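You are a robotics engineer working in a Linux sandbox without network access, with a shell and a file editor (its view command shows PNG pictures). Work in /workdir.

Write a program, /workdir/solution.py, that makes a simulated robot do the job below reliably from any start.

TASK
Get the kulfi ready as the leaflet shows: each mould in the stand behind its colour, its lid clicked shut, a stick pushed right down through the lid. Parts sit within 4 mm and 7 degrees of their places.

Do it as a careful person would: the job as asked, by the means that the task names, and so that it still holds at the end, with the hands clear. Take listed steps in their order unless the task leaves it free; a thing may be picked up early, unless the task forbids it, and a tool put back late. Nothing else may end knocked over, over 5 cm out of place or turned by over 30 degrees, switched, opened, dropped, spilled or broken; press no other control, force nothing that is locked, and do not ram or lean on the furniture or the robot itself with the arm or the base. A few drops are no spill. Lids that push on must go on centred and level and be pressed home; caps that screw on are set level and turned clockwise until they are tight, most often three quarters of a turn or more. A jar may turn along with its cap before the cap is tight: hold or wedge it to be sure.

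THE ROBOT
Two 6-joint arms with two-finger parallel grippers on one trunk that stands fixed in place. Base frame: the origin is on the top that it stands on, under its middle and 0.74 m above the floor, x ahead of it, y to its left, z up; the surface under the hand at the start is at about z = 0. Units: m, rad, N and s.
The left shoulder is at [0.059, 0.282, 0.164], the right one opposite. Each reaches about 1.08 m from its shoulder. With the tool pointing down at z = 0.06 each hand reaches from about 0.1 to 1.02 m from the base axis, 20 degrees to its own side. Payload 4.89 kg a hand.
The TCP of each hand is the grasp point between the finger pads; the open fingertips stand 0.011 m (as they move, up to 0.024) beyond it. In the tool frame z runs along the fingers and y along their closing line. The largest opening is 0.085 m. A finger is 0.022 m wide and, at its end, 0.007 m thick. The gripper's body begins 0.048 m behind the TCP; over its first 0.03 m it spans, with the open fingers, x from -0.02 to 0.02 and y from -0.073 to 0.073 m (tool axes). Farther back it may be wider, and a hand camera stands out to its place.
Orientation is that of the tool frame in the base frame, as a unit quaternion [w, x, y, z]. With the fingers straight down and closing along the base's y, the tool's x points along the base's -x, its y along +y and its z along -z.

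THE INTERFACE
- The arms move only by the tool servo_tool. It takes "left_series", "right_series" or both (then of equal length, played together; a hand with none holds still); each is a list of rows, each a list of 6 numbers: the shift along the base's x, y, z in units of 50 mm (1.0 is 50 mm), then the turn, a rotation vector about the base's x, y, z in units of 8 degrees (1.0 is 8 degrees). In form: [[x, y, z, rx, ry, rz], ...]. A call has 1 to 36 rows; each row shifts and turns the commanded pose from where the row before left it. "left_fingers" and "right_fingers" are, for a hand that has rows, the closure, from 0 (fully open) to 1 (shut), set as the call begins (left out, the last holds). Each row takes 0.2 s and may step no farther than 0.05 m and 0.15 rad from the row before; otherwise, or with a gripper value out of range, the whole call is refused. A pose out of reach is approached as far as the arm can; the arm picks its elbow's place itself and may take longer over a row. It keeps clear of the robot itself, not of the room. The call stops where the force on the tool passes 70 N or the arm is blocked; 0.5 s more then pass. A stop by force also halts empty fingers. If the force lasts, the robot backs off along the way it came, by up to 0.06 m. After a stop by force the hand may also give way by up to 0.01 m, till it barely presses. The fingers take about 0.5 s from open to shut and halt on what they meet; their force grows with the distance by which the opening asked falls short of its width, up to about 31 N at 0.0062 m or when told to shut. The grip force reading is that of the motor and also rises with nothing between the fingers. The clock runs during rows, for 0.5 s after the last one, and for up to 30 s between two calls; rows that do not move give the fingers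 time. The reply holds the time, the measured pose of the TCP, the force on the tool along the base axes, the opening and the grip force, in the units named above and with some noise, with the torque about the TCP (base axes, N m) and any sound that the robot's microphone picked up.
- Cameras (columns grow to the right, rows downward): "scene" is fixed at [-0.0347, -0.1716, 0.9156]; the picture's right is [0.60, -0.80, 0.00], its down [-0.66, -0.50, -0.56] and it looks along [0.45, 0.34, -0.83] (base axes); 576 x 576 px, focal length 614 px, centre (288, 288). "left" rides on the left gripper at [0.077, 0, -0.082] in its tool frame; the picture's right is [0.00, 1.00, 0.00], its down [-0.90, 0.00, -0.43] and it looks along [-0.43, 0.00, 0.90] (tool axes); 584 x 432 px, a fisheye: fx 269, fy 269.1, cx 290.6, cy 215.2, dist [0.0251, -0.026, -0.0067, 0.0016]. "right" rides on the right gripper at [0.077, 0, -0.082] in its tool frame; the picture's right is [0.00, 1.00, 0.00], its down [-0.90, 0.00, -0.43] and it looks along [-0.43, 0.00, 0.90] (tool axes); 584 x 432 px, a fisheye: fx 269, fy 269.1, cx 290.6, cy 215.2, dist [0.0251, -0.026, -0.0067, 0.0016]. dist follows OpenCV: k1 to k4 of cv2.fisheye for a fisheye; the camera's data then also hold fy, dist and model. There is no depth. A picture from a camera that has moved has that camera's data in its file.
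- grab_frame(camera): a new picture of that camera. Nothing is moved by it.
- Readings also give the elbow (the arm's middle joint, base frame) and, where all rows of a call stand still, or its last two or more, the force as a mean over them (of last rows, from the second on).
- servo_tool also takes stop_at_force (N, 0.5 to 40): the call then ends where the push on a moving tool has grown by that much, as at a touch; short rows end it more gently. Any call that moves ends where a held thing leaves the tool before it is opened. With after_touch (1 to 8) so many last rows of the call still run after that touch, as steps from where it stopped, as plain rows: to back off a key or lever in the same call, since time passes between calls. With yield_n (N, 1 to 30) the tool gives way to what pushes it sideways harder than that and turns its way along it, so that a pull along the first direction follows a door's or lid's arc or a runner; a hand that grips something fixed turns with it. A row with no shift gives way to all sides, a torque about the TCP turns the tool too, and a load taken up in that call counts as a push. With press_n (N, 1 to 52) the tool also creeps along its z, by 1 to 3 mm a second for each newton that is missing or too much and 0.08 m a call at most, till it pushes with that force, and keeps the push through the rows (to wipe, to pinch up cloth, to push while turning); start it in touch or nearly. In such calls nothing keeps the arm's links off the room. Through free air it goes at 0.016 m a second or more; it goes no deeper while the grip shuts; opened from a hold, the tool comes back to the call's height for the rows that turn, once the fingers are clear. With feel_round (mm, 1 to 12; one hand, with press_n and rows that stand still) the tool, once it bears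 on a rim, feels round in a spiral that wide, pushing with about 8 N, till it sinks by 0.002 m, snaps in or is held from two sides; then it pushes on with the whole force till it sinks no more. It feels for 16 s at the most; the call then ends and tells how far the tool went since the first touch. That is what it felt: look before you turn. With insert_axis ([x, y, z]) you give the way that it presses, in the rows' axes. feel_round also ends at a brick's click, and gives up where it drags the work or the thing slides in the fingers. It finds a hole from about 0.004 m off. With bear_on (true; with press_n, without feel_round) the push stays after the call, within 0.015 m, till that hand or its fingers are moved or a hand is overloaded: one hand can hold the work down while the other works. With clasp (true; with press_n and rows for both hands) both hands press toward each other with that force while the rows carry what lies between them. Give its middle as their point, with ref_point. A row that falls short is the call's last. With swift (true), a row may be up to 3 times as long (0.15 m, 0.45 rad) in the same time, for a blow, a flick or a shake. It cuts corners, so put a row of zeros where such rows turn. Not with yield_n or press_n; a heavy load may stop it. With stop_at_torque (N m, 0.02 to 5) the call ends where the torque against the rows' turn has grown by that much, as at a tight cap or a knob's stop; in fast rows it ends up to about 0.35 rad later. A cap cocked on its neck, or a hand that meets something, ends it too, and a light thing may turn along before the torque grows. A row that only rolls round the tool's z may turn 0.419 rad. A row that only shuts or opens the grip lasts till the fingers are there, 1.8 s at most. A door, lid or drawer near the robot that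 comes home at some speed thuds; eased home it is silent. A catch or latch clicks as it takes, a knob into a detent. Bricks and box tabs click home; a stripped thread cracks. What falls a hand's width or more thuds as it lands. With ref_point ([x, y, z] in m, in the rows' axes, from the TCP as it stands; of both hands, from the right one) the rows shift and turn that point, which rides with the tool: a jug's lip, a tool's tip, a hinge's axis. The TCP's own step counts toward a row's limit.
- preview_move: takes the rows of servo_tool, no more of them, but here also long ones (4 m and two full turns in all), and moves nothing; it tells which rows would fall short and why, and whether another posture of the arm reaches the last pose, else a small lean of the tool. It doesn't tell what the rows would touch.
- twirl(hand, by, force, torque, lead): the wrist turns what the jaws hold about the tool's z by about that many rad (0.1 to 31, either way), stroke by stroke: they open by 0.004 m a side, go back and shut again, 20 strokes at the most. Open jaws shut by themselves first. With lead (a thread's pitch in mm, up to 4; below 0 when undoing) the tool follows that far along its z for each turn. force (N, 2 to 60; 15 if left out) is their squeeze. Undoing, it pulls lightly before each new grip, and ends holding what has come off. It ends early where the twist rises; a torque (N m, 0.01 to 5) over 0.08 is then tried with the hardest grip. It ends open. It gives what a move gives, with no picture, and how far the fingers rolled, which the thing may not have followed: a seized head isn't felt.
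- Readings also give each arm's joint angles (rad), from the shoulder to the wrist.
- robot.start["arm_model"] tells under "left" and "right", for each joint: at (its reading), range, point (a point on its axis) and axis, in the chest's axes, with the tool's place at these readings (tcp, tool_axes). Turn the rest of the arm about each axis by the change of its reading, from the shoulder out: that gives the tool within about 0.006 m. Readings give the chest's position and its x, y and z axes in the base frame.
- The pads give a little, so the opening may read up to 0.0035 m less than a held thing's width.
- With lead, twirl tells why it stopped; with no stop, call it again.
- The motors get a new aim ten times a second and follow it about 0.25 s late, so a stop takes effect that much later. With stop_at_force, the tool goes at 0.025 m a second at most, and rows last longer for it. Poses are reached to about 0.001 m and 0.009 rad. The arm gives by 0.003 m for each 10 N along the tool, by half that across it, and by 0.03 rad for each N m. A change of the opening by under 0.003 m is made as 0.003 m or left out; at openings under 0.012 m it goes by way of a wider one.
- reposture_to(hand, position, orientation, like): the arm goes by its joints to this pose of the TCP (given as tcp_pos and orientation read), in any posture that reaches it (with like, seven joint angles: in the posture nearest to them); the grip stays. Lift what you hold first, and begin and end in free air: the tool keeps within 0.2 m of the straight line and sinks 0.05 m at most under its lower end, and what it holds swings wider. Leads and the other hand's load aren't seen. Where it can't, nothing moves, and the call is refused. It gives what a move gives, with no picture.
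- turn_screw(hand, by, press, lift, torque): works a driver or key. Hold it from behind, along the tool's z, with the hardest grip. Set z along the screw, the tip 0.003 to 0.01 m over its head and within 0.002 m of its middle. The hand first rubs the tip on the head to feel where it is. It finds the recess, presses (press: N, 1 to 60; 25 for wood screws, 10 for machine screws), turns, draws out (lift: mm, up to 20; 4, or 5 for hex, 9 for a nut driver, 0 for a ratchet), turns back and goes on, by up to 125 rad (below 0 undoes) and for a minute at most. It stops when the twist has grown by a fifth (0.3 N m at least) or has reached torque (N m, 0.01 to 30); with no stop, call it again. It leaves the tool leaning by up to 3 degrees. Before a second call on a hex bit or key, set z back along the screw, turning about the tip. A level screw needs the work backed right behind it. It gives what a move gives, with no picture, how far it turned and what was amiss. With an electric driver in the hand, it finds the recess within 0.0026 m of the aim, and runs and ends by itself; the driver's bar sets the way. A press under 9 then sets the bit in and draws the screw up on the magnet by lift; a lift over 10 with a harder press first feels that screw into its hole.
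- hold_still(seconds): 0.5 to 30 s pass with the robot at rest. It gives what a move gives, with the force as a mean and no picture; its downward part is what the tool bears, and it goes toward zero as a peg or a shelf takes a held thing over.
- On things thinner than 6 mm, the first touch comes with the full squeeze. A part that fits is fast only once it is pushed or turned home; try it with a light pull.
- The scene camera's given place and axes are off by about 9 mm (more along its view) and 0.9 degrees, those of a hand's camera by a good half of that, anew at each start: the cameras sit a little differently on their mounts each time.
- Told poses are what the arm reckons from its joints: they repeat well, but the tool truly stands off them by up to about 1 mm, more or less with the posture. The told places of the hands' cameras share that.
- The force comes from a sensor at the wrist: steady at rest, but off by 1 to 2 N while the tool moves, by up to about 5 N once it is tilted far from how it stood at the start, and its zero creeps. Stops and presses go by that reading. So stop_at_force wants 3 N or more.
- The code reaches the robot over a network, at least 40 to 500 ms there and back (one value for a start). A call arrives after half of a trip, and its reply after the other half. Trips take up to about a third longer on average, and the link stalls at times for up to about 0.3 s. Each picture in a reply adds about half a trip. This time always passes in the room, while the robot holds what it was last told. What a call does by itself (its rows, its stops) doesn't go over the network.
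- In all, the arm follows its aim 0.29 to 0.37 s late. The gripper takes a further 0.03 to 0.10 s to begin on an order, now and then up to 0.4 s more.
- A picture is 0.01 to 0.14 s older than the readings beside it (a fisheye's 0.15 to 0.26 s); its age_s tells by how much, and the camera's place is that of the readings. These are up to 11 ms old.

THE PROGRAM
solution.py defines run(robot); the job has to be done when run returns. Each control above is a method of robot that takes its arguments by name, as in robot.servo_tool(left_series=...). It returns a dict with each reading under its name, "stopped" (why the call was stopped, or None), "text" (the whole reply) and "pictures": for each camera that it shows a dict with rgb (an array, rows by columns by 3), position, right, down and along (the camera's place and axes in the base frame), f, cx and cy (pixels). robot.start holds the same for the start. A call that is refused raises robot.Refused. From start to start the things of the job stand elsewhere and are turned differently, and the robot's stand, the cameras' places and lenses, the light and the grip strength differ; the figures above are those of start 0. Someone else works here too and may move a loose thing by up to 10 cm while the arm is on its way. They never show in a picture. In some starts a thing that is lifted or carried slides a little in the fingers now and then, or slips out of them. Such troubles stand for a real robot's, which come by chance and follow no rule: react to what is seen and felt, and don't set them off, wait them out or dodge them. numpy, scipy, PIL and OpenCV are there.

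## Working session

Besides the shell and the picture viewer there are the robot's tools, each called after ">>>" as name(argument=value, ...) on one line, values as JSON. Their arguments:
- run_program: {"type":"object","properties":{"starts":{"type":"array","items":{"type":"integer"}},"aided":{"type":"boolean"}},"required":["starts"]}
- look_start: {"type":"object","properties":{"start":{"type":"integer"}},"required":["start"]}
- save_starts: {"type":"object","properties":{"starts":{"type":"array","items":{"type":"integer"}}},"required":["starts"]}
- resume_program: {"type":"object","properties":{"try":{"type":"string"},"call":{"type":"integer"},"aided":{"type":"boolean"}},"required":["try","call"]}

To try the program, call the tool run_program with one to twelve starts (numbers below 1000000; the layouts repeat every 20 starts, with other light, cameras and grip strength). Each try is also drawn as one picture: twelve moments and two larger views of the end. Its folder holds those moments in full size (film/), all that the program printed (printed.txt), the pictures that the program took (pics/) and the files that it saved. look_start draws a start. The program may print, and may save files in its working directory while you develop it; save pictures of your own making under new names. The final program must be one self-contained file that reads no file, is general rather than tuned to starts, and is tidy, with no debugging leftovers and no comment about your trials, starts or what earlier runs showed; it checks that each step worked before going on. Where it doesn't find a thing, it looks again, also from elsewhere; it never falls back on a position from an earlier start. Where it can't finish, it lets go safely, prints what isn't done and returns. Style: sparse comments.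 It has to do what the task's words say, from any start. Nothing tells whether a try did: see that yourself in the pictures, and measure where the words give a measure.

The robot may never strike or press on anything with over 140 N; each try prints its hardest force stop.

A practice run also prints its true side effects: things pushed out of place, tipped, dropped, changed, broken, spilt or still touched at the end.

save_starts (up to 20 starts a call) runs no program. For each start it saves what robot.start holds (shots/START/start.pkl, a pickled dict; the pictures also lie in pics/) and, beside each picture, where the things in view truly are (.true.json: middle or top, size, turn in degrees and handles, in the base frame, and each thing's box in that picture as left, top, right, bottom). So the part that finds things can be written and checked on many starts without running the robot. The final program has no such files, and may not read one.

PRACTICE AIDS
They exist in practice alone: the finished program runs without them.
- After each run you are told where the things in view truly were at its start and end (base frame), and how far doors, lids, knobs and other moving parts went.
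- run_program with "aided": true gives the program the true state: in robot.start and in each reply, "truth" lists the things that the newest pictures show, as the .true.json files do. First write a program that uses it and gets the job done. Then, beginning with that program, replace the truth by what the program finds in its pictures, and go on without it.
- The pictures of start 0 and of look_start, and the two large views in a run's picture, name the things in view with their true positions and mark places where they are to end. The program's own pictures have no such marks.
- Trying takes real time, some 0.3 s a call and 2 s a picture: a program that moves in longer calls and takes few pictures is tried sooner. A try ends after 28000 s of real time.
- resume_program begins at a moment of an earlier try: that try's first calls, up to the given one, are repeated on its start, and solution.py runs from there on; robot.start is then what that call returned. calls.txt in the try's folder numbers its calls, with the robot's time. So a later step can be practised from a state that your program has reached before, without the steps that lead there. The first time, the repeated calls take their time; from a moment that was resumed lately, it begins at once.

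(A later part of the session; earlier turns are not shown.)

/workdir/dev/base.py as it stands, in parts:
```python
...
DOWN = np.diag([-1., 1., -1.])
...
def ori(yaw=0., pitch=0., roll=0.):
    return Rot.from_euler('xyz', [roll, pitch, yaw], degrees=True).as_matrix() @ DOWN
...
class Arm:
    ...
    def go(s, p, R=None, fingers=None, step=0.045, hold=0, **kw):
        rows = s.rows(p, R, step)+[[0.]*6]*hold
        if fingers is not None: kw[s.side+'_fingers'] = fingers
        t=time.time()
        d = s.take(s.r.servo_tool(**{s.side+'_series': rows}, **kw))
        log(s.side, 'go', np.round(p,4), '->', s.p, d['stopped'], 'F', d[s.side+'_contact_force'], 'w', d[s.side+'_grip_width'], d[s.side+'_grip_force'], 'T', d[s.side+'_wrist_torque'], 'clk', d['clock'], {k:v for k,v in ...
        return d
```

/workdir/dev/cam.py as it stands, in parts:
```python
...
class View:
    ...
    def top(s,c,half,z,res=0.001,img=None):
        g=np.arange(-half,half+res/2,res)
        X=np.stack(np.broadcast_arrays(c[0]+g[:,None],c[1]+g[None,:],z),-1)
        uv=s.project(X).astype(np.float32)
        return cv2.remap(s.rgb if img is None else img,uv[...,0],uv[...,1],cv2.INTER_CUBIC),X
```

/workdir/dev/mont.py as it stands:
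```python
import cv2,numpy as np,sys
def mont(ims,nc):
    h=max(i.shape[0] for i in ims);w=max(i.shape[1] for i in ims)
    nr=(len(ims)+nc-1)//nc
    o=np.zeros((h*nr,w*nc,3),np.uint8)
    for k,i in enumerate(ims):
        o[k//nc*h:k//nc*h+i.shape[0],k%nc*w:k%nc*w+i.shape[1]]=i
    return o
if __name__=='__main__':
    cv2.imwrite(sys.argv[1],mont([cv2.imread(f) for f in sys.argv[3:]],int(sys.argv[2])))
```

View /workdir/dev/m1.png

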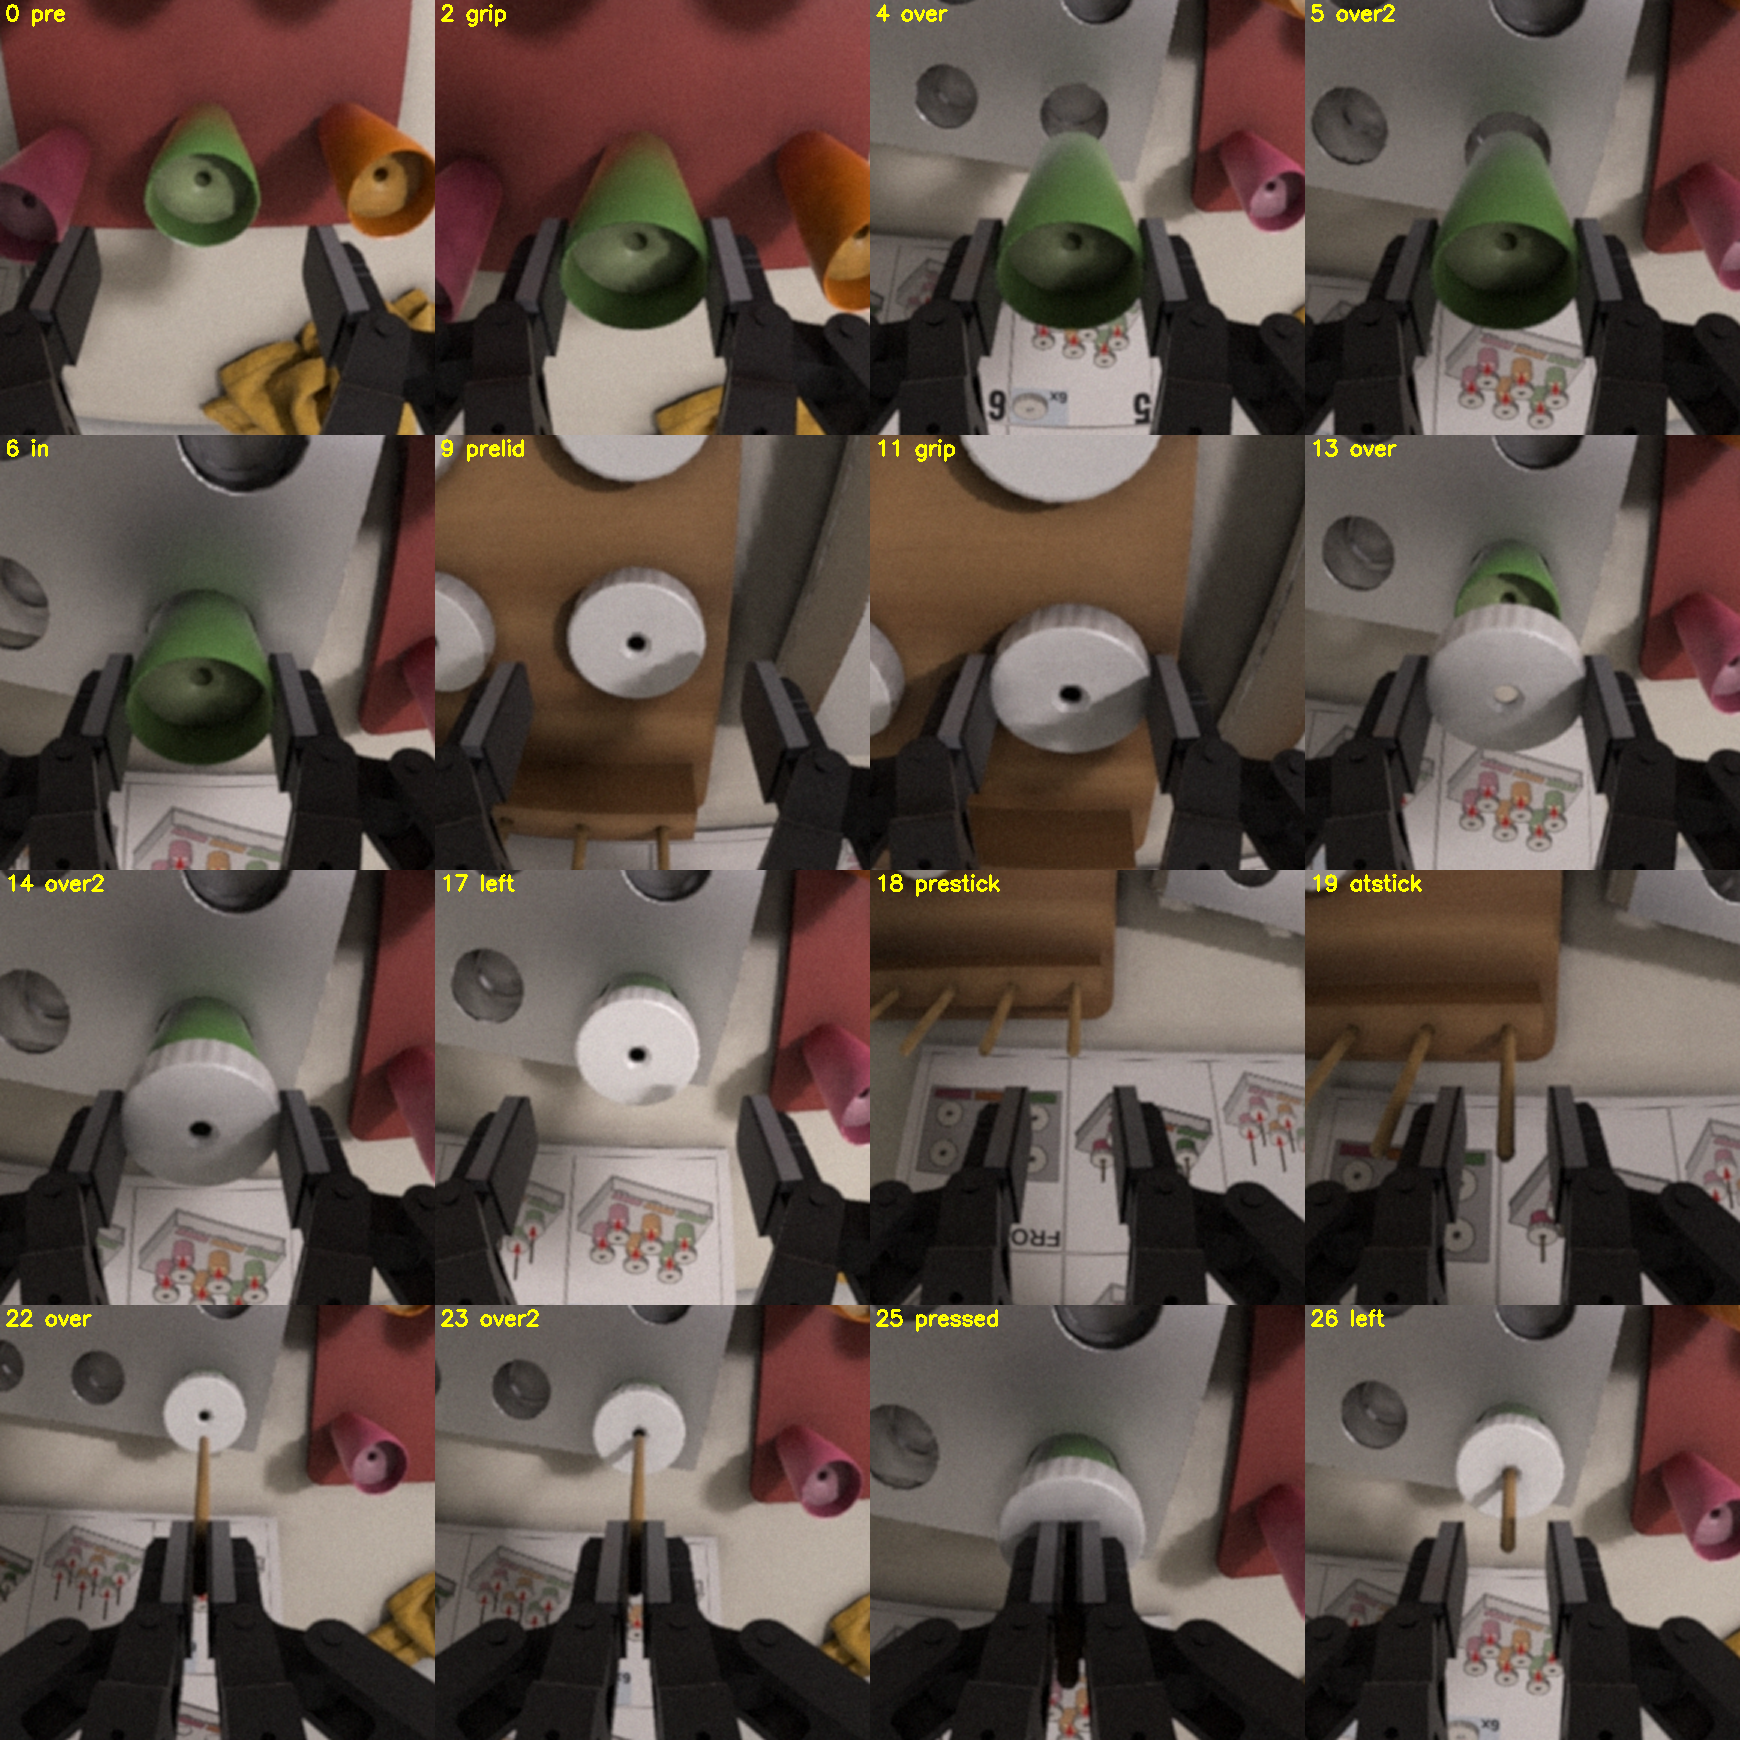

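```bash
cd /workdir; cat dev/base.py > solution.py; cat >> solution.py <<'E'
def run(robot):
    T=robot.start['truth']
    L=Arm(robot,'left'); R=Arm(robot,'right')
    shots=[]
    def shot(tag):
        d=robot.grab_frame(camera='left'); d['tcp']=L.p; d['R']=L.R; d['tag']=tag; d['w']=L.d['left_grip_width']; shots.append(d); return d
    R.go([R.p[0],R.p[1],0.42]); R.go([0.40,-0.27,0.62])
    L.go([L.p[0],L.p[1],0.38])
    L.go([0.29,0.13,0.36],DOWN,hold=2); d=shot('over')
    T=d['truth']+T
    lids=np.array([t['centre'] for t in T if t['name']=='mould lid'][:3]); c=lids.mean(0)+[0.04,0,0]; c[2]=0
    st=np.array([t['centre'] for t in T if t['name']=='kulfi stand'][0]); st[2]=0
    m=np.array([t['centre'] for t in T if t['name'].endswith('mould')][:6]).mean(0); m[2]=0
    for dx,dy,z,yaw in [(0.02,0,0.27,0),(0,-0.02,0.16,-90),(0,0.02,0.16,80),(0.0,0,0.09,0),(0.1,0.05,0.19,25),(0.1,-0.05,0.19,-25)]:
        L.go(c+[dx,dy,z],ori(yaw),hold=2); shot('cal')
    L.go(st+[0.04,0,0.19],DOWN,hold=2); shot('stand')
    L.go(m+[0.06,0,0.24],DOWN,hold=2); shot('moulds')
    L.go(m+[0.06,0,0.14],DOWN,hold=2); shot('moulds')
    pickle.dump(shots,open('log.pkl','wb'))
E
python3 - <<'E'
import pickle,json,numpy as np,cv2,sys
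sys.path.insert(0,'dev')
from mont import mont
ims=[]
for s in range(20):
    d=pickle.load(open(f'shots/{s}/start.pkl','rb')); p=d['pictures']['scene']
    T=[t for c in ['scene','left','right'] for t in json.load(open(f'shots/{s}/pics/000_{c}.true.json'))['things'] if t['name']=='bamboo stick']
    c=np.unique([t['centre'] for t in T],axis=0).mean(0)-[0.427,-0.061,0.064]
    X=np.array([[0.636,0.326,0.28],[0.636,-0.082,0.28],[0.475,-0.082,0.005],[0.475,0.326,0.005]])+c
    R=np.array([p['right'],p['down'],p['along']]).T; q=(X-p['position'])@R; uv=q[:,:2]/q[:,2:]*p['f']+[p['cx'],p['cy']]
    im=p['rgb'][:,:,::-1].copy(); cv2.polylines(im,[uv.astype(np.int32)],True,(0,255,0),2); ims.append(cv2.resize(im,(288,288),interpolation=cv2.INTER_AREA))
cv2.imwrite('dev/m1.png',mont(ims,5))
E
```

```text
(no output)
```

View /workdir/dev/m1.png

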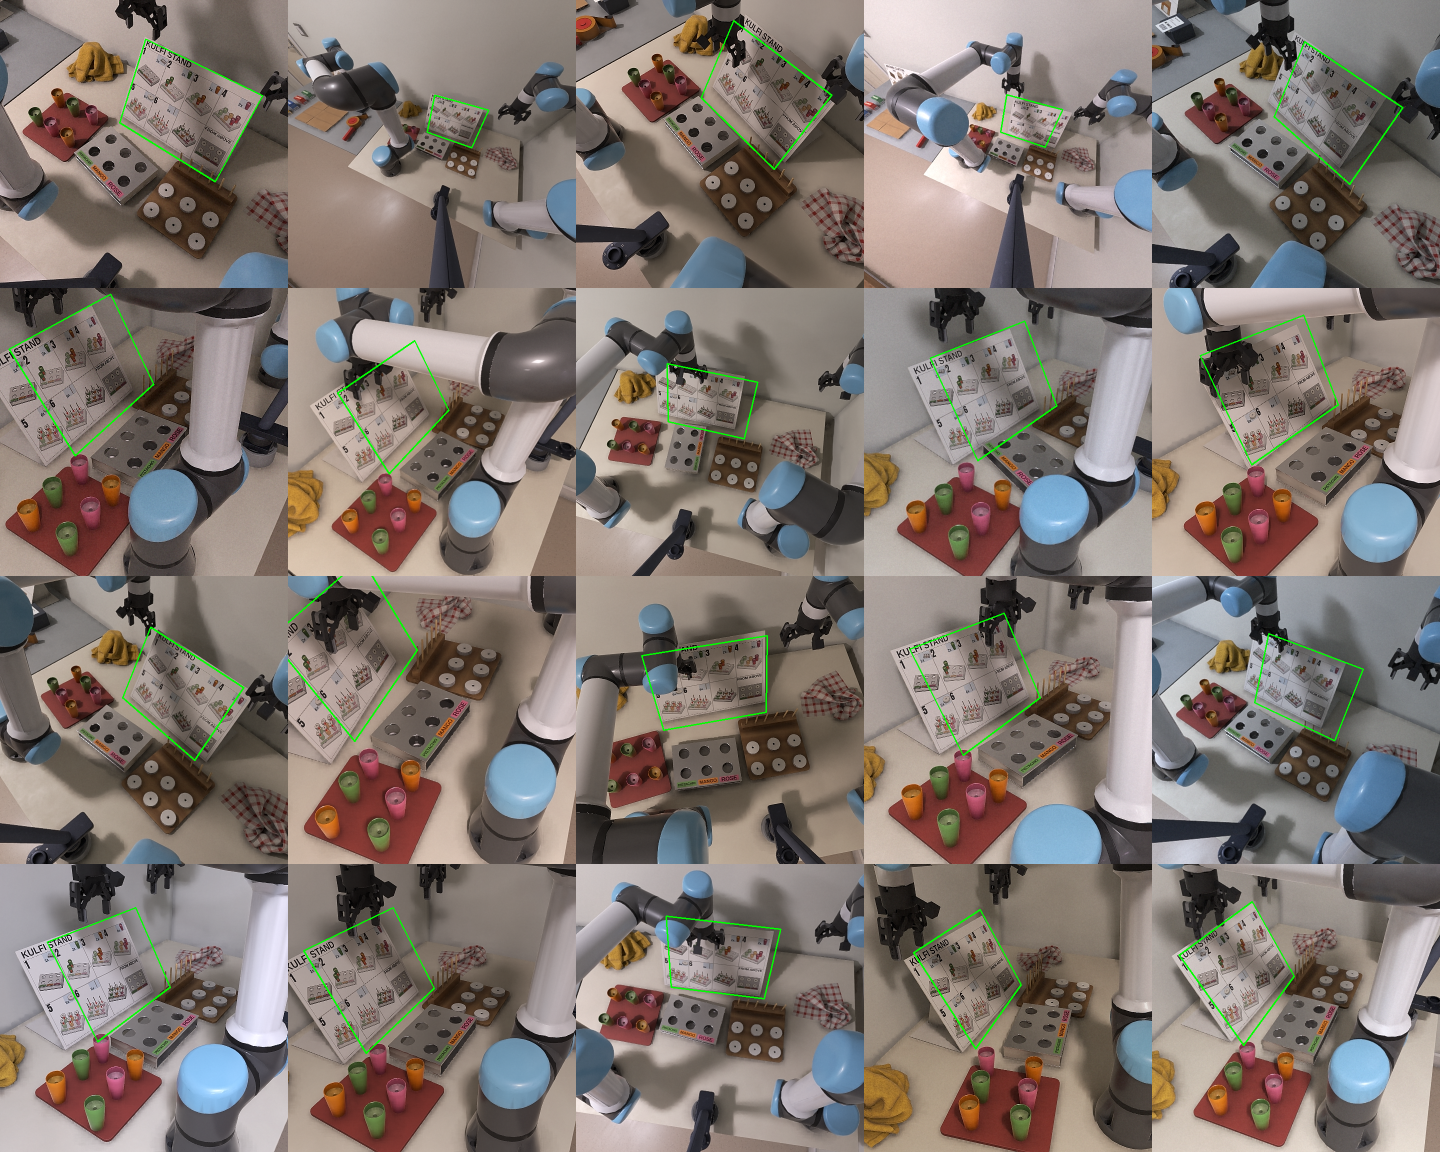

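>>> run_program(starts=[1,4,6,7,8,14,15,18], aided=true)

```text
start 1: the program ran to its end; ended at 41 s after 23 calls; force stops 0; side effects: none; picture: runs/005_start1/film.png
truly, at the start (base frame, m): kulfi stand middle [0.344, 0.206, 0.022], turned -92.0 degrees; green mould middle [0.399, 0.485, 0.046], turned -81.0 degrees; bamboo stick middle [0.427, 0.029, 0.064], turned -90.0 degrees; green mould middle [0.279, 0.544, 0.046], turned -81.0 degrees; bamboo stick middle [0.427, -0.007, 0.064], turned -90.0 degrees; orange mould middle [0.301, 0.393, 0.046], turned -81.0 degrees; bamboo stick middle [0.427, -0.043, 0.064], turned -90.0 degrees; orange mould middle [0.388, 0.56, 0.046], turned -81.0 degrees; bamboo stick middle [0.427, -0.079, 0.064], turned -90.0 degrees; pink mould middle [0.29, 0.468, 0.046], turned -81.0 degrees; bamboo stick middle [0.427, -0.115, 0.064], turned -90.0 degrees; pink mould middle [0.41, 0.41, 0.046], turned -81.0 degrees; bamboo stick middle [0.427, -0.151, 0.064], turned -90.0 degrees; mould lid middle [0.259, 0.019, 0.016], turned 90.0 degrees; mould lid middle [0.259, -0.061, 0.016], turned 90.0 degrees; mould lid middle [0.259, -0.141, 0.016], turned 90.0 degrees
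truly, at the end (base frame, m): kulfi stand middle [0.344, 0.206, 0.022], turned -92.0 degrees; green mould middle [0.399, 0.485, 0.046], turned -81.0 degrees; bamboo stick middle [0.427, 0.029, 0.064], turned -90.0 degrees; green mould middle [0.279, 0.544, 0.046], turned -81.0 degrees; orange mould middle [0.301, 0.393, 0.046], turned -81.0 degrees; orange mould middle [0.388, 0.56, 0.046], turned -81.0 degrees; pink mould middle [0.29, 0.468, 0.046], turned -81.0 degrees; pink mould middle [0.41, 0.41, 0.046], turned -81.0 degrees; mould lid middle [0.259, 0.019, 0.016], turned 90.0 degrees; mould lid middle [0.259, -0.061, 0.016], turned 90.0 degrees; mould lid middle [0.259, -0.141, 0.016], turned 90.0 degrees; mould lid middle [0.339, 0.019, 0.016], turned 90.0 degrees; mould lid middle [0.339, -0.061, 0.016], turned 90.0 degrees; mould lid middle [0.339, -0.141, 0.016], turned 90.0 degrees; red chopping board middle [0.345, 0.477, 0.005], turned -81.0 degrees; yellow t-shirt middle [0.63, 0.58, 0.032], its own corners (two of the hem, then the upper outer ends) [[0.551, 0.575, 0.001], [0.623, 0.583, 0.001], [0.679, 0.481, 0.001], [0.575, 0.656, 0.001]], the middle of its top edge [0.714, 0.557, 0.005], 21% lying open

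start 4: the program ran to its end; ended at 37 s after 23 calls; force stops 0; side effects: none; picture: runs/005_start4/film.png
truly, at the start (base frame, m): kulfi stand middle [0.347, 0.2, 0.022], turned -81.0 degrees; green mould middle [0.396, 0.484, 0.046], turned -87.0 degrees; bamboo stick middle [0.427, 0.029, 0.064], turned -90.0 degrees; green mould middle [0.281, 0.553, 0.046], turned -87.0 degrees; bamboo stick middle [0.427, -0.007, 0.064], turned -90.0 degrees; orange mould middle [0.291, 0.402, 0.046], turned -87.0 degrees; bamboo stick middle [0.427, -0.043, 0.064], turned -90.0 degrees; orange mould middle [0.391, 0.56, 0.046], turned -87.0 degrees; bamboo stick middle [0.427, -0.079, 0.064], turned -90.0 degrees; pink mould middle [0.286, 0.477, 0.046], turned -87.0 degrees; bamboo stick middle [0.427, -0.115, 0.064], turned -90.0 degrees; pink mould middle [0.4, 0.408, 0.046], turned -87.0 degrees; bamboo stick middle [0.427, -0.151, 0.064], turned -90.0 degrees; mould lid middle [0.259, 0.019, 0.016], turned 90.0 degrees; mould lid middle [0.259, -0.061, 0.016], turned 90.0 degrees; mould lid middle [0.259, -0.141, 0.016], turned 90.0 degrees
truly, at the end (base frame, m): kulfi stand middle [0.347, 0.2, 0.022], turned -81.0 degrees; green mould middle [0.396, 0.484, 0.046], turned -87.0 degrees; bamboo stick middle [0.427, 0.029, 0.064], turned -90.0 degrees; green mould middle [0.281, 0.553, 0.046], turned -87.0 degrees; bamboo stick middle [0.427, -0.007, 0.064], turned -90.0 degrees; orange mould middle [0.291, 0.402, 0.046], turned -87.0 degrees; bamboo stick middle [0.427, -0.043, 0.064], turned -90.0 degrees; orange mould middle [0.391, 0.56, 0.046], turned -87.0 degrees; bamboo stick middle [0.427, -0.079, 0.064], turned -90.0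 degrees; pink mould middle [0.286, 0.477, 0.046], turned -87.0 degrees; bamboo stick middle [0.427, -0.115, 0.064], turned -90.0 degrees; pink mould middle [0.4, 0.408, 0.046], turned -87.0 degrees; bamboo stick middle [0.427, -0.151, 0.064], turned -90.0 degrees; mould lid middle [0.259, 0.019, 0.016], turned 90.0 degrees; mould lid middle [0.259, -0.061, 0.016], turned 90.0 degrees; mould lid middle [0.259, -0.141, 0.016], turned 90.0 degrees

start 6: the program ran to its end; ended at 34 s after 23 calls; force stops 0; side effects: none; picture: runs/005_start6/film.png
truly, at the start (base frame, m): kulfi stand middle [0.273, 0.211, 0.022], turned -95.0 degrees; green mould middle [0.36, 0.473, 0.046], turned -91.0 degrees; bamboo stick middle [0.365, 0.042, 0.064], turned -85.0 degrees; green mould middle [0.252, 0.551, 0.046], turned -91.0 degrees; bamboo stick middle [0.369, 0.006, 0.064], turned -85.0 degrees; orange mould middle [0.248, 0.399, 0.046], turned -91.0 degrees; bamboo stick middle [0.372, -0.03, 0.064], turned -85.0 degrees; orange mould middle [0.362, 0.549, 0.046], turned -91.0 degrees; bamboo stick middle [0.375, -0.066, 0.064], turned -85.0 degrees; pink mould middle [0.25, 0.475, 0.046], turned -91.0 degrees; bamboo stick middle [0.378, -0.102, 0.064], turned -85.0 degrees; pink mould middle [0.358, 0.397, 0.046], turned -91.0 degrees; bamboo stick middle [0.381, -0.138, 0.064], turned -85.0 degrees; mould lid middle [0.199, 0.017, 0.016], turned 95.0 degrees; mould lid middle [0.206, -0.063, 0.016], turned 95.0 degrees; mould lid middle [0.213, -0.143, 0.016], turned 95.0 degrees
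truly, at the end (base frame, m): kulfi stand middle [0.273, 0.211, 0.022], turned -95.0 degrees; green mould middle [0.36, 0.473, 0.046], turned -91.0 degrees; bamboo stick middle [0.365, 0.042, 0.064], turned -85.0 degrees; green mould middle [0.252, 0.551, 0.046], turned -91.0 degrees; bamboo stick middle [0.369, 0.006, 0.064], turned -85.0 degrees; orange mould middle [0.248, 0.399, 0.046], turned -91.0 degrees; bamboo stick middle [0.372, -0.03, 0.064], turned -85.0 degrees; orange mould middle [0.362, 0.549, 0.046], turned -91.0 degrees; bamboo stick middle [0.375, -0.066, 0.064], turned -85.0 degrees; pink mould middle [0.25, 0.475, 0.046], turned -91.0 degrees; bamboo stick middle [0.378, -0.102, 0.064], turned -85.0 degrees; pink mould middle [0.358, 0.397, 0.046], turned -91.0 degrees; bamboo stick middle [0.381, -0.138, 0.064], turned -85.0 degrees; mould lid middle [0.199, 0.017, 0.016], turned 95.0 degrees; mould lid middle [0.206, -0.063, 0.016], turned 95.0 degrees; mould lid middle [0.213, -0.143, 0.016], turned 95.0 degrees

start 7: the program ran to its end; ended at 39 s after 23 calls; force stops 0; side effects: none; picture: runs/005_start7/film.png
truly, at the start (base frame, m): kulfi stand middle [0.358, 0.094, 0.022], turned 5.0 degrees; green mould middle [0.395, 0.37, 0.046], turned -85.0 degrees; bamboo stick middle [0.427, -0.071, 0.064], turned -90.0 degrees; green mould middle [0.278, 0.435, 0.046], turned -85.0 degrees; bamboo stick middle [0.427, -0.107, 0.064], turned -90.0 degrees; orange mould middle [0.293, 0.284, 0.046], turned -85.0 degrees; bamboo stick middle [0.427, -0.143, 0.064], turned -90.0 degrees; orange mould middle [0.385, 0.458, 0.046], turned -130.0 degrees; bamboo stick middle [0.427, -0.179, 0.064], turned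 -90.0 degrees; pink mould middle [0.285, 0.36, 0.046], turned -85.0 degrees; bamboo stick middle [0.427, -0.215, 0.064], turned -90.0 degrees; pink mould middle [0.402, 0.294, 0.046], turned -85.0 degrees; bamboo stick middle [0.427, -0.251, 0.064], turned -90.0 degrees; mould lid middle [0.259, -0.081, 0.016], turned 90.0 degrees; mould lid middle [0.259, -0.161, 0.016], turned 90.0 degrees; mould lid middle [0.259, -0.241, 0.016], turned 90.0 degrees
truly, at the end (base frame, m): kulfi stand middle [0.358, 0.094, 0.022], turned 5.0 degrees; green mould middle [0.304, 0.395, 0.027], turned -109.0 degrees; green mould middle [0.235, 0.463, 0.027], turned -114.0 degrees; bamboo stick middle [0.427, -0.107, 0.064], turned -90.0 degrees; orange mould middle [0.293, 0.284, 0.046], turned -85.0 degrees; bamboo stick middle [0.427, -0.143, 0.064], turned -90.0 degrees; orange mould middle [0.385, 0.458, 0.046], turned -130.0 degrees; bamboo stick middle [0.427, -0.179, 0.064], turned -90.0 degrees; pink mould middle [0.285, 0.36, 0.046], turned -84.0 degrees; pink mould middle [0.402, 0.294, 0.046], turned -85.0 degrees; bamboo stick middle [0.427, -0.251, 0.064], turned -90.0 degrees; mould lid middle [0.259, -0.081, 0.016], turned 90.0 degrees; mould lid middle [0.259, -0.161, 0.016], turned 90.0 degrees; mould lid middle [0.259, -0.241, 0.016], turned 90.0 degrees; mould lid middle [0.339, -0.081, 0.016], turned 90.0 degrees; mould lid middle [0.339, -0.161, 0.016], turned 90.0 degrees

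start 8: the program ran to its end; ended at 36 s after 23 calls; force stops 0; side effects: none; picture: runs/005_start8/film.png
truly, at the start (base frame, m): kulfi stand middle [0.297, 0.175, 0.022], turned 165.0 degrees; green mould middle [0.341, 0.446, 0.046], turned -83.0 degrees; bamboo stick middle [0.377, -0.021, 0.064], turned -90.0 degrees; green mould middle [0.223, 0.509, 0.046], turned -83.0 degrees; bamboo stick middle [0.377, -0.057, 0.064], turned -90.0 degrees; orange mould middle [0.244, 0.345, 0.046], turned 171.0 degrees; bamboo stick middle [0.377, -0.093, 0.064], turned -90.0 degrees; orange mould middle [0.347, 0.523, 0.046], turned 152.0 degrees; bamboo stick middle [0.377, -0.129, 0.064], turned -90.0 degrees; pink mould middle [0.232, 0.433, 0.046], turned -83.0 degrees; bamboo stick middle [0.377, -0.165, 0.064], turned -90.0 degrees; pink mould middle [0.356, 0.358, 0.046], turned 36.0 degrees; bamboo stick middle [0.377, -0.201, 0.064], turned -90.0 degrees; mould lid middle [0.209, -0.031, 0.016], turned 90.0 degrees; mould lid middle [0.209, -0.111, 0.016], turned 90.0 degrees; mould lid middle [0.209, -0.191, 0.016], turned 90.0 degrees
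truly, at the end (base frame, m): kulfi stand middle [0.297, 0.175, 0.022], turned 165.0 degrees; green mould middle [0.341, 0.446, 0.046], turned -83.0 degrees; green mould middle [0.223, 0.509, 0.046], turned -83.0 degrees; orange mould middle [0.244, 0.345, 0.046], turned 171.0 degrees; orange mould middle [0.347, 0.523, 0.046], turned 152.0 degrees; pink mould middle [0.232, 0.433, 0.046], turned -83.0 degrees; pink mould middle [0.356, 0.358, 0.046], turned 36.0 degrees; mould lid middle [0.209, -0.031, 0.016], turned 90.0 degrees; mould lid middle [0.209, -0.111, 0.016], turned 90.0 degrees; mould lid middle [0.209, -0.191, 0.016], turned 90.0 degrees; mould lid middle [0.289, -0.031, 0.016], turned 90.0 degrees; mould lid middle [0.289, -0.111, 0.016], turned 90.0 degrees; mould lid middle [0.289, -0.191, 0.016], turned 90.0 degrees; red chopping board middle [0.287, 0.44, 0.005], turned -83.0 degrees; yellow t-shirt middle [0.58, 0.529, 0.032], its own corners (two of the hem, then the upper outer ends) [[0.501, 0.525, 0.001], [0.573, 0.533, 0.001], [0.629, 0.431, 0.001], [0.525, 0.606, 0.001]], the middle of its top edge [0.664, 0.506, 0.005], 21% lying open; leaflet middle [0.552, 0.103, 0.133], turned -91.0 degrees

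start 14: the program ran to its end; ended at 41 s after 23 calls; force stops 0; side effects: none; picture: runs/005_start14/film.png
truly, at the start (base frame, m): kulfi stand middle [0.337, 0.196, 0.022], turned -95.0 degrees; green mould middle [0.398, 0.456, 0.046], turned -95.0 degrees; bamboo stick middle [0.427, 0.029, 0.064], turned -90.0 degrees; green mould middle [0.295, 0.54, 0.046], turned -95.0 degrees; bamboo stick middle [0.427, -0.007, 0.064], turned -90.0 degrees; orange mould middle [0.283, 0.389, 0.046], turned -95.0 degrees; bamboo stick middle [0.427, -0.043, 0.064], turned -90.0 degrees; orange mould middle [0.404, 0.532, 0.046], turned -95.0 degrees; bamboo stick middle [0.427, -0.079, 0.064], turned -90.0 degrees; pink mould middle [0.289, 0.465, 0.046], turned -95.0 degrees; bamboo stick middle [0.427, -0.115, 0.064], turned -90.0 degrees; pink mould middle [0.381, 0.375, 0.046], turned 113.0 degrees; bamboo stick middle [0.427, -0.151, 0.064], turned -90.0 degrees; mould lid middle [0.259, 0.019, 0.016], turned 90.0 degrees; mould lid middle [0.259, -0.061, 0.016], turned 90.0 degrees; mould lid middle [0.259, -0.141, 0.016], turned 90.0 degrees
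truly, at the end (base frame, m): kulfi stand middle [0.337, 0.196, 0.022], turned -95.0 degrees; green mould middle [0.398, 0.456, 0.046], turned -95.0 degrees; bamboo stick middle [0.427, 0.029, 0.064], turned -90.0 degrees; green mould middle [0.295, 0.54, 0.046], turned -95.0 degrees; bamboo stick middle [0.427, -0.007, 0.064], turned -90.0 degrees; orange mould middle [0.283, 0.389, 0.046], turned -95.0 degrees; bamboo stick middle [0.427, -0.043, 0.064], turned -90.0 degrees; orange mould middle [0.404, 0.532, 0.046], turned -95.0 degrees; bamboo stick middle [0.427, -0.079, 0.064], turned -90.0 degrees; pink mould middle [0.289, 0.465, 0.046], turned -95.0 degrees; bamboo stick middle [0.427, -0.115, 0.064], turned -90.0 degrees; pink mould middle [0.381, 0.375, 0.046], turned 113.0 degrees; bamboo stick middle [0.427, -0.151, 0.064], turned -90.0 degrees; mould lid middle [0.259, 0.019, 0.016], turned 90.0 degrees; mould lid middle [0.259, -0.061, 0.016], turned 90.0 degrees; mould lid middle [0.259, -0.141, 0.016], turned 90.0 degrees

start 15: the program ran to its end; ended at 37 s after 23 calls; force stops 0; side effects: none; picture: runs/005_start15/film.png
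truly, at the start (base frame, m): kulfi stand middle [0.34, 0.165, 0.022], turned -90.0 degrees; green mould middle [0.397, 0.417, 0.046], turned -90.0 degrees; bamboo stick middle [0.427, -0.021, 0.064], turned -90.0 degrees; green mould middle [0.268, 0.509, 0.046], turned 85.0 degrees; bamboo stick middle [0.427, -0.057, 0.064], turned -90.0 degrees; orange mould middle [0.287, 0.341, 0.046], turned -90.0 degrees; bamboo stick middle [0.427, -0.093, 0.064], turned -90.0 degrees; orange mould middle [0.39, 0.505, 0.046], turned -66.0 degrees; bamboo stick middle [0.427, -0.129, 0.064], turned -90.0 degrees; pink mould middle [0.287, 0.417, 0.046], turned -90.0 degrees; bamboo stick middle [0.427, -0.165, 0.064], turned -90.0 degrees; pink mould middle [0.397, 0.341, 0.046], turned -90.0 degrees; bamboo stick middle [0.427, -0.201, 0.064], turned -90.0 degrees; mould lid middle [0.259, -0.031, 0.016], turned 90.0 degrees; mould lid middle [0.259, -0.111, 0.016], turned 90.0 degrees; mould lid middle [0.259, -0.191, 0.016], turned 90.0 degrees
truly, at the end (base frame, m): kulfi stand middle [0.34, 0.165, 0.022], turned -90.0 degrees; green mould middle [0.397, 0.417, 0.046], turned -90.0 degrees; bamboo stick middle [0.427, -0.021, 0.064], turned -90.0 degrees; green mould middle [0.268, 0.509, 0.046], turned 85.0 degrees; bamboo stick middle [0.427, -0.057, 0.064], turned -90.0 degrees; orange mould middle [0.287, 0.341, 0.046], turned -90.0 degrees; bamboo stick middle [0.427, -0.093, 0.064], turned -90.0 degrees; orange mould middle [0.39, 0.505, 0.046], turned -66.0 degrees; bamboo stick middle [0.427, -0.129, 0.064], turned -90.0 degrees; pink mould middle [0.287, 0.417, 0.046], turned -90.0 degrees; bamboo stick middle [0.427, -0.165, 0.064], turned -90.0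 degrees; pink mould middle [0.397, 0.341, 0.046], turned -90.0 degrees; bamboo stick middle [0.427, -0.201, 0.064], turned -90.0 degrees; mould lid middle [0.259, -0.031, 0.016], turned 90.0 degrees; mould lid middle [0.259, -0.111, 0.016], turned 90.0 degrees; mould lid middle [0.259, -0.191, 0.016], turned 90.0 degrees

start 18: the program ran to its end; ended at 36 s after 23 calls; force stops 0; side effects: none; picture: runs/005_start18/film.png
truly, at the start (base frame, m): kulfi stand middle [0.332, 0.201, 0.022], turned -86.0 degrees; green mould middle [0.394, 0.486, 0.046], turned -84.0 degrees; bamboo stick middle [0.427, 0.029, 0.064], turned -90.0 degrees; green mould middle [0.276, 0.549, 0.046], turned -84.0 degrees; bamboo stick middle [0.427, -0.007, 0.064], turned -90.0 degrees; orange mould middle [0.293, 0.398, 0.046], turned -84.0 degrees; bamboo stick middle [0.427, -0.043, 0.064], turned -90.0 degrees; orange mould middle [0.385, 0.561, 0.046], turned -84.0 degrees; bamboo stick middle [0.427, -0.079, 0.064], turned -90.0 degrees; pink mould middle [0.284, 0.473, 0.046], turned -84.0 degrees; bamboo stick middle [0.427, -0.115, 0.064], turned -90.0 degrees; pink mould middle [0.416, 0.402, 0.046], turned 171.0 degrees; bamboo stick middle [0.427, -0.151, 0.064], turned -90.0 degrees; mould lid middle [0.259, 0.019, 0.016], turned 90.0 degrees; mould lid middle [0.259, -0.061, 0.016], turned 90.0 degrees; mould lid middle [0.259, -0.141, 0.016], turned 90.0 degrees
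truly, at the end (base frame, m): kulfi stand middle [0.332, 0.201, 0.022], turned -86.0 degrees; green mould middle [0.394, 0.486, 0.046], turned -84.0 degrees; bamboo stick middle [0.427, 0.029, 0.064], turned -90.0 degrees; green mould middle [0.276, 0.549, 0.046], turned -84.0 degrees; orange mould middle [0.293, 0.398, 0.046], turned -84.0 degrees; orange mould middle [0.385, 0.561, 0.046], turned -84.0 degrees; pink mould middle [0.284, 0.473, 0.046], turned -84.0 degrees; pink mould middle [0.416, 0.402, 0.046], turned 171.0 degrees; mould lid middle [0.259, 0.019, 0.016], turned 90.0 degrees; mould lid middle [0.259, -0.061, 0.016], turned 90.0 degrees; mould lid middle [0.259, -0.141, 0.016], turned 90.0 degrees; mould lid middle [0.339, 0.019, 0.016], turned 90.0 degrees; mould lid middle [0.339, -0.061, 0.016], turned 90.0 degrees; mould lid middle [0.339, -0.141, 0.016], turned 90.0 degrees; red chopping board middle [0.339, 0.479, 0.005], turned -84.0 degrees; yellow t-shirt middle [0.63, 0.579, 0.032], its own corners (two of the hem, then the upper outer ends) [[0.551, 0.575, 0.001], [0.623, 0.583, 0.001], [0.679, 0.481, 0.001], [0.575, 0.656, 0.001]], the middle of its top edge [0.714, 0.556, 0.005], 21% lying open
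```

```bash
cd /workdir; python3 - <<'E'
import pickle,sys,cv2
sys.path.insert(0,'dev')
from mont import mont
log=pickle.load(open('runs/005_start7/log.pkl','rb'))
for d in log:
    print(d['tag'],d['tcp'],[(t['name'][:6],t['centre'],t['tilt']) for t in d['truth'] if t['name'] in('green mould','orange mould') and t['centre'][1]>0.3])
cv2.imwrite('dev/m1.png',mont([log[k]['pictures']['left']['rgb'][:,:,::-1] for k in (0,7,8,9)],2))
E
cut -c1-150 runs/005_start7/log.txt | tail -4
```

```text
over [0.2909 0.13   0.3595] [('green ', [0.395, 0.37, 0.046], 0), ('green ', [0.278, 0.435, 0.046], 0), ('orange', [0.385, 0.458, 0.046], 0)]
cal [ 0.3184 -0.1608  0.27  ] [('green ', [0.395, 0.37, 0.046], 0), ('green ', [0.278, 0.435, 0.046], 0), ('orange', [0.385, 0.458, 0.046], 0)]
cal [ 0.2992 -0.1815  0.1599] [('green ', [0.395, 0.37, 0.046], 0), ('green ', [0.278, 0.435, 0.046], 0), ('orange', [0.385, 0.458, 0.046], 0)]
cal [ 0.2995 -0.1419  0.1599] [('green ', [0.395, 0.37, 0.046], 0), ('green ', [0.278, 0.435, 0.046], 0), ('orange', [0.385, 0.458, 0.046], 0)]
cal [ 0.2981 -0.1614  0.0901] [('green ', [0.395, 0.37, 0.046], 0), ('green ', [0.278, 0.435, 0.046], 0), ('orange', [0.385, 0.458, 0.046], 0)]
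cal [ 0.3991 -0.1101  0.1902] [('green ', [0.395, 0.37, 0.046], 0), ('green ', [0.278, 0.435, 0.046], 0), ('orange', [0.385, 0.458, 0.046], 0)]
cal [ 0.3989 -0.211   0.1902] [('green ', [0.395, 0.37, 0.046], 0), ('green ', [0.278, 0.435, 0.046], 0), ('orange', [0.385, 0.458, 0.046], 0)]
stand [0.398  0.094  0.1899] [('green ', [0.395, 0.37, 0.046], 0), ('green ', [0.278, 0.435, 0.046], 0), ('orange', [0.385, 0.458, 0.046], 0)]
moulds [0.3999 0.3666 0.2405] [('green ', [0.395, 0.37, 0.046], 0), ('green ', [0.278, 0.435, 0.046], 0), ('orange', [0.385, 0.458, 0.046], 0)]
moulds [0.3993 0.3676 0.1399] [('green ', [0.304, 0.395, 0.027], 85), ('green ', [0.235, 0.464, 0.028], 87), ('orange', [0.385, 0.458, 0.046], 0)]
left go [ 0.399 -0.211  0.19 ] -> [ 0.3989 -0.211   0.1902] None F [-0.4, 0.2, 0.0] w 0.0851 0.1 T [-0.03, -0.05, -0.01] clk 30.0 {}
left go [0.398 0.094 0.19 ] -> [0.398  0.094  0.1899] None F [-0.6, -0.5, 0.4] w 0.0851 0.1 T [0.06, -0.09, 0.0] clk 33.1 {}
left go [0.3997 0.3668 0.24  ] -> [0.3999 0.3666 0.2405] None F [0.0, -0.1, 0.2] w 0.0851 0.1 T [0.01, -0.01, 0.0] clk 36.2 {}
left go [0.3997 0.3668 0.14  ] -> [0.3993 0.3676 0.1399] None F [-0.4, 0.1, 0.2] w 0.0851 0.0 T [-0.01, -0.05, 0.01] clk 38.5 {}
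```

View /workdir/dev/m1.png

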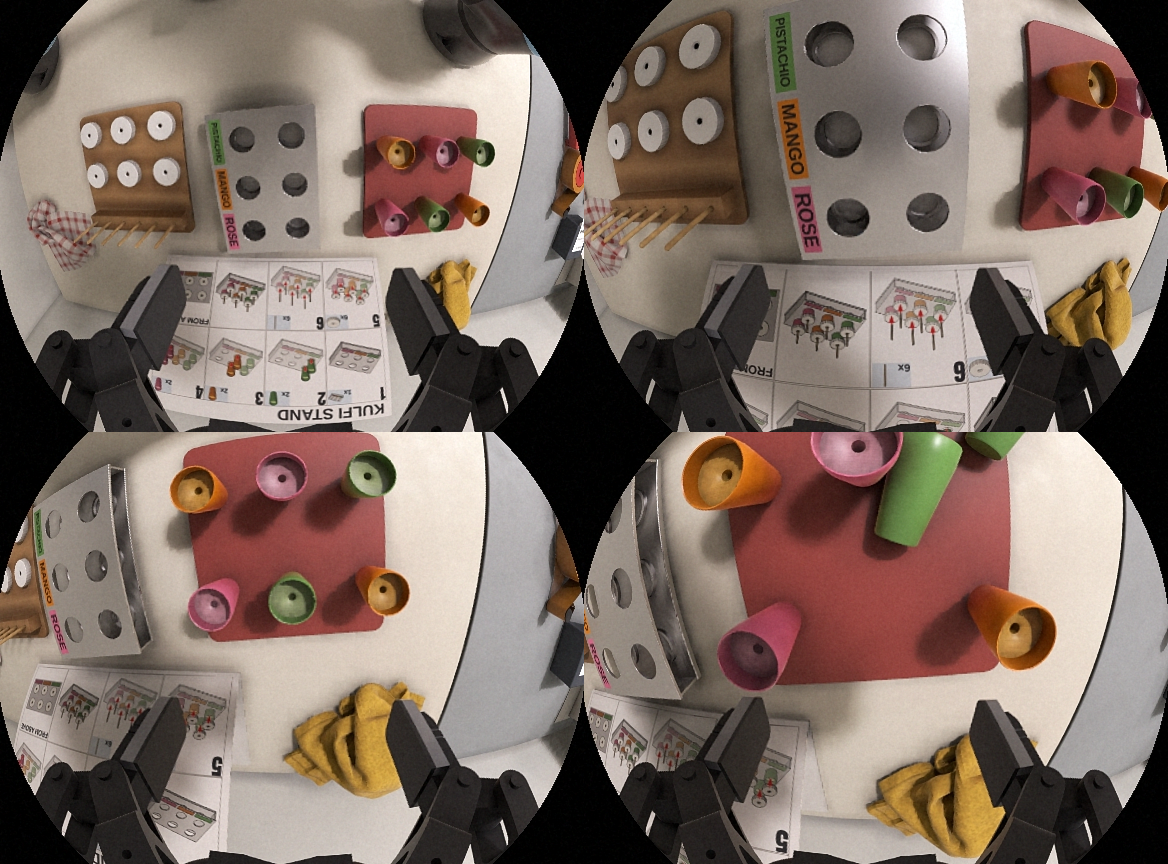

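```bash
cd /workdir; cat > dev/t4.py <<'E'
import pickle,sys,glob
sys.path.insert(0,'dev')
from cam import *
from mont import mont
np.set_printoptions(precision=2,suppress=True,linewidth=200)
ims=[]
for f in sorted(glob.glob('runs/005*/log.pkl')):
    log=pickle.load(open(f,'rb'))
    d=log[8]; v=View(d['pictures']['left']); T=log[0]['truth']
    hsv=lambda a:cv2.cvtColor(a.astype(np.float32)/255,cv2.COLOR_RGB2HSV)
    v0=View(log[0]['pictures']['left'])
    lid=np.mean([v0.top(t['centre'],0.012,0.022)[0].reshape(-1,3).mean(0) for t in T if t['name']=='mould lid'],0)
    s=f[9:16]+' lid '+str(lid.round())
    g=lid.mean()/lid
    for n in ('green','orange','pink'):
        a=np.concatenate([v.top(t['centre'],0.012,0.083)[0].reshape(-1,3) for t in d['truth'] if t['name']==n+' mould'])
        h=hsv(cv2.blur((a*g)[None],(3,1)))[0]; H=(h[:,0]+60)%360-60
        s+=' | %s H%s S%s'%(n[0],np.percentile(H,[5,50,95]).round(),np.percentile(h[:,1],[5,50,95]))
    c=np.mean([t['centre'] for t in d['truth'] if t['name'].endswith('mould')],0)
    h=hsv(v.top(c,0.012,0.009)[0]*g).reshape(-1,3); s+=' tray %s'%np.r_[(np.median((h[:,0]+60)%360)-60),np.median(h[:,1:],0)]
    print(s)
    ims+= [cv2.resize(log[k]['pictures']['left']['rgb'][:330,60:530,::-1],None,fx=.9,fy=.9) for k in (0,5)]
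cv2.imwrite('dev/m1.png',mont(ims,4))
E
python3 dev/t4.py
```

```text
start1/ lid [167. 151. 142.] | g H[79. 85. 96.] S[0.13 0.25 0.36] | o H[32. 36. 37.] S[0.49 0.61 0.75] | p H[-29. -21. -16.] S[0.2  0.27 0.36] tray [1.26 0.5  0.47]
start14 lid [147. 145. 149.] | g H[ 81.  89. 102.] S[0.12 0.24 0.4 ] | o H[26. 35. 37.] S[0.47 0.61 0.86] | p H[-31. -24. -16.] S[0.2  0.28 0.47] tray [0.49 0.49 0.51]
start15 lid [204. 192. 195.] | g H[81. 85. 93.] S[0.14 0.25 0.39] | o H[29. 35. 37.] S[0.47 0.61 0.84] | p H[-28. -22. -14.] S[0.19 0.28 0.45] tray [0.88 0.49 0.6 ]
start18 lid [170. 157. 143.] | g H[77. 83. 89.] S[0.19 0.26 0.55] | o H[29. 35. 37.] S[0.48 0.63 0.89] | p H[-30. -19.  -9.] S[0.2  0.29 0.49] tray [1.35 0.49 0.57]
start4/ lid [163. 159. 154.] | g H[80. 87. 97.] S[0.13 0.25 0.43] | o H[27. 35. 37.] S[0.45 0.62 0.89] | p H[-31. -22. -14.] S[0.19 0.27 0.47] tray [0.59 0.48 0.62]
start6/ lid [155. 137. 128.] | g H[75. 84. 90.] S[0.17 0.27 0.53] | o H[26. 34. 37.] S[0.49 0.64 0.93] | p H[-30. -20. -11.] S[0.2  0.28 0.45] tray [0.97 0.5  0.48]
start7/ lid [195. 184. 179.] | g H[77. 83. 93.] S[0.14 0.26 0.45] | o H[27. 35. 37.] S[0.47 0.62 0.89] | p H[-26. -19. -12.] S[0.2  0.28 0.47] tray [1.67 0.5  0.56]
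start8/ lid [221. 211. 207.] | g H[80. 85. 95.] S[0.14 0.26 0.42] | o H[26. 35. 36.] S[0.5  0.64 0.9 ] | p H[-26. -20. -11.] S[0.21 0.28 0.45] tray [1.03 0.48 0.68]
```

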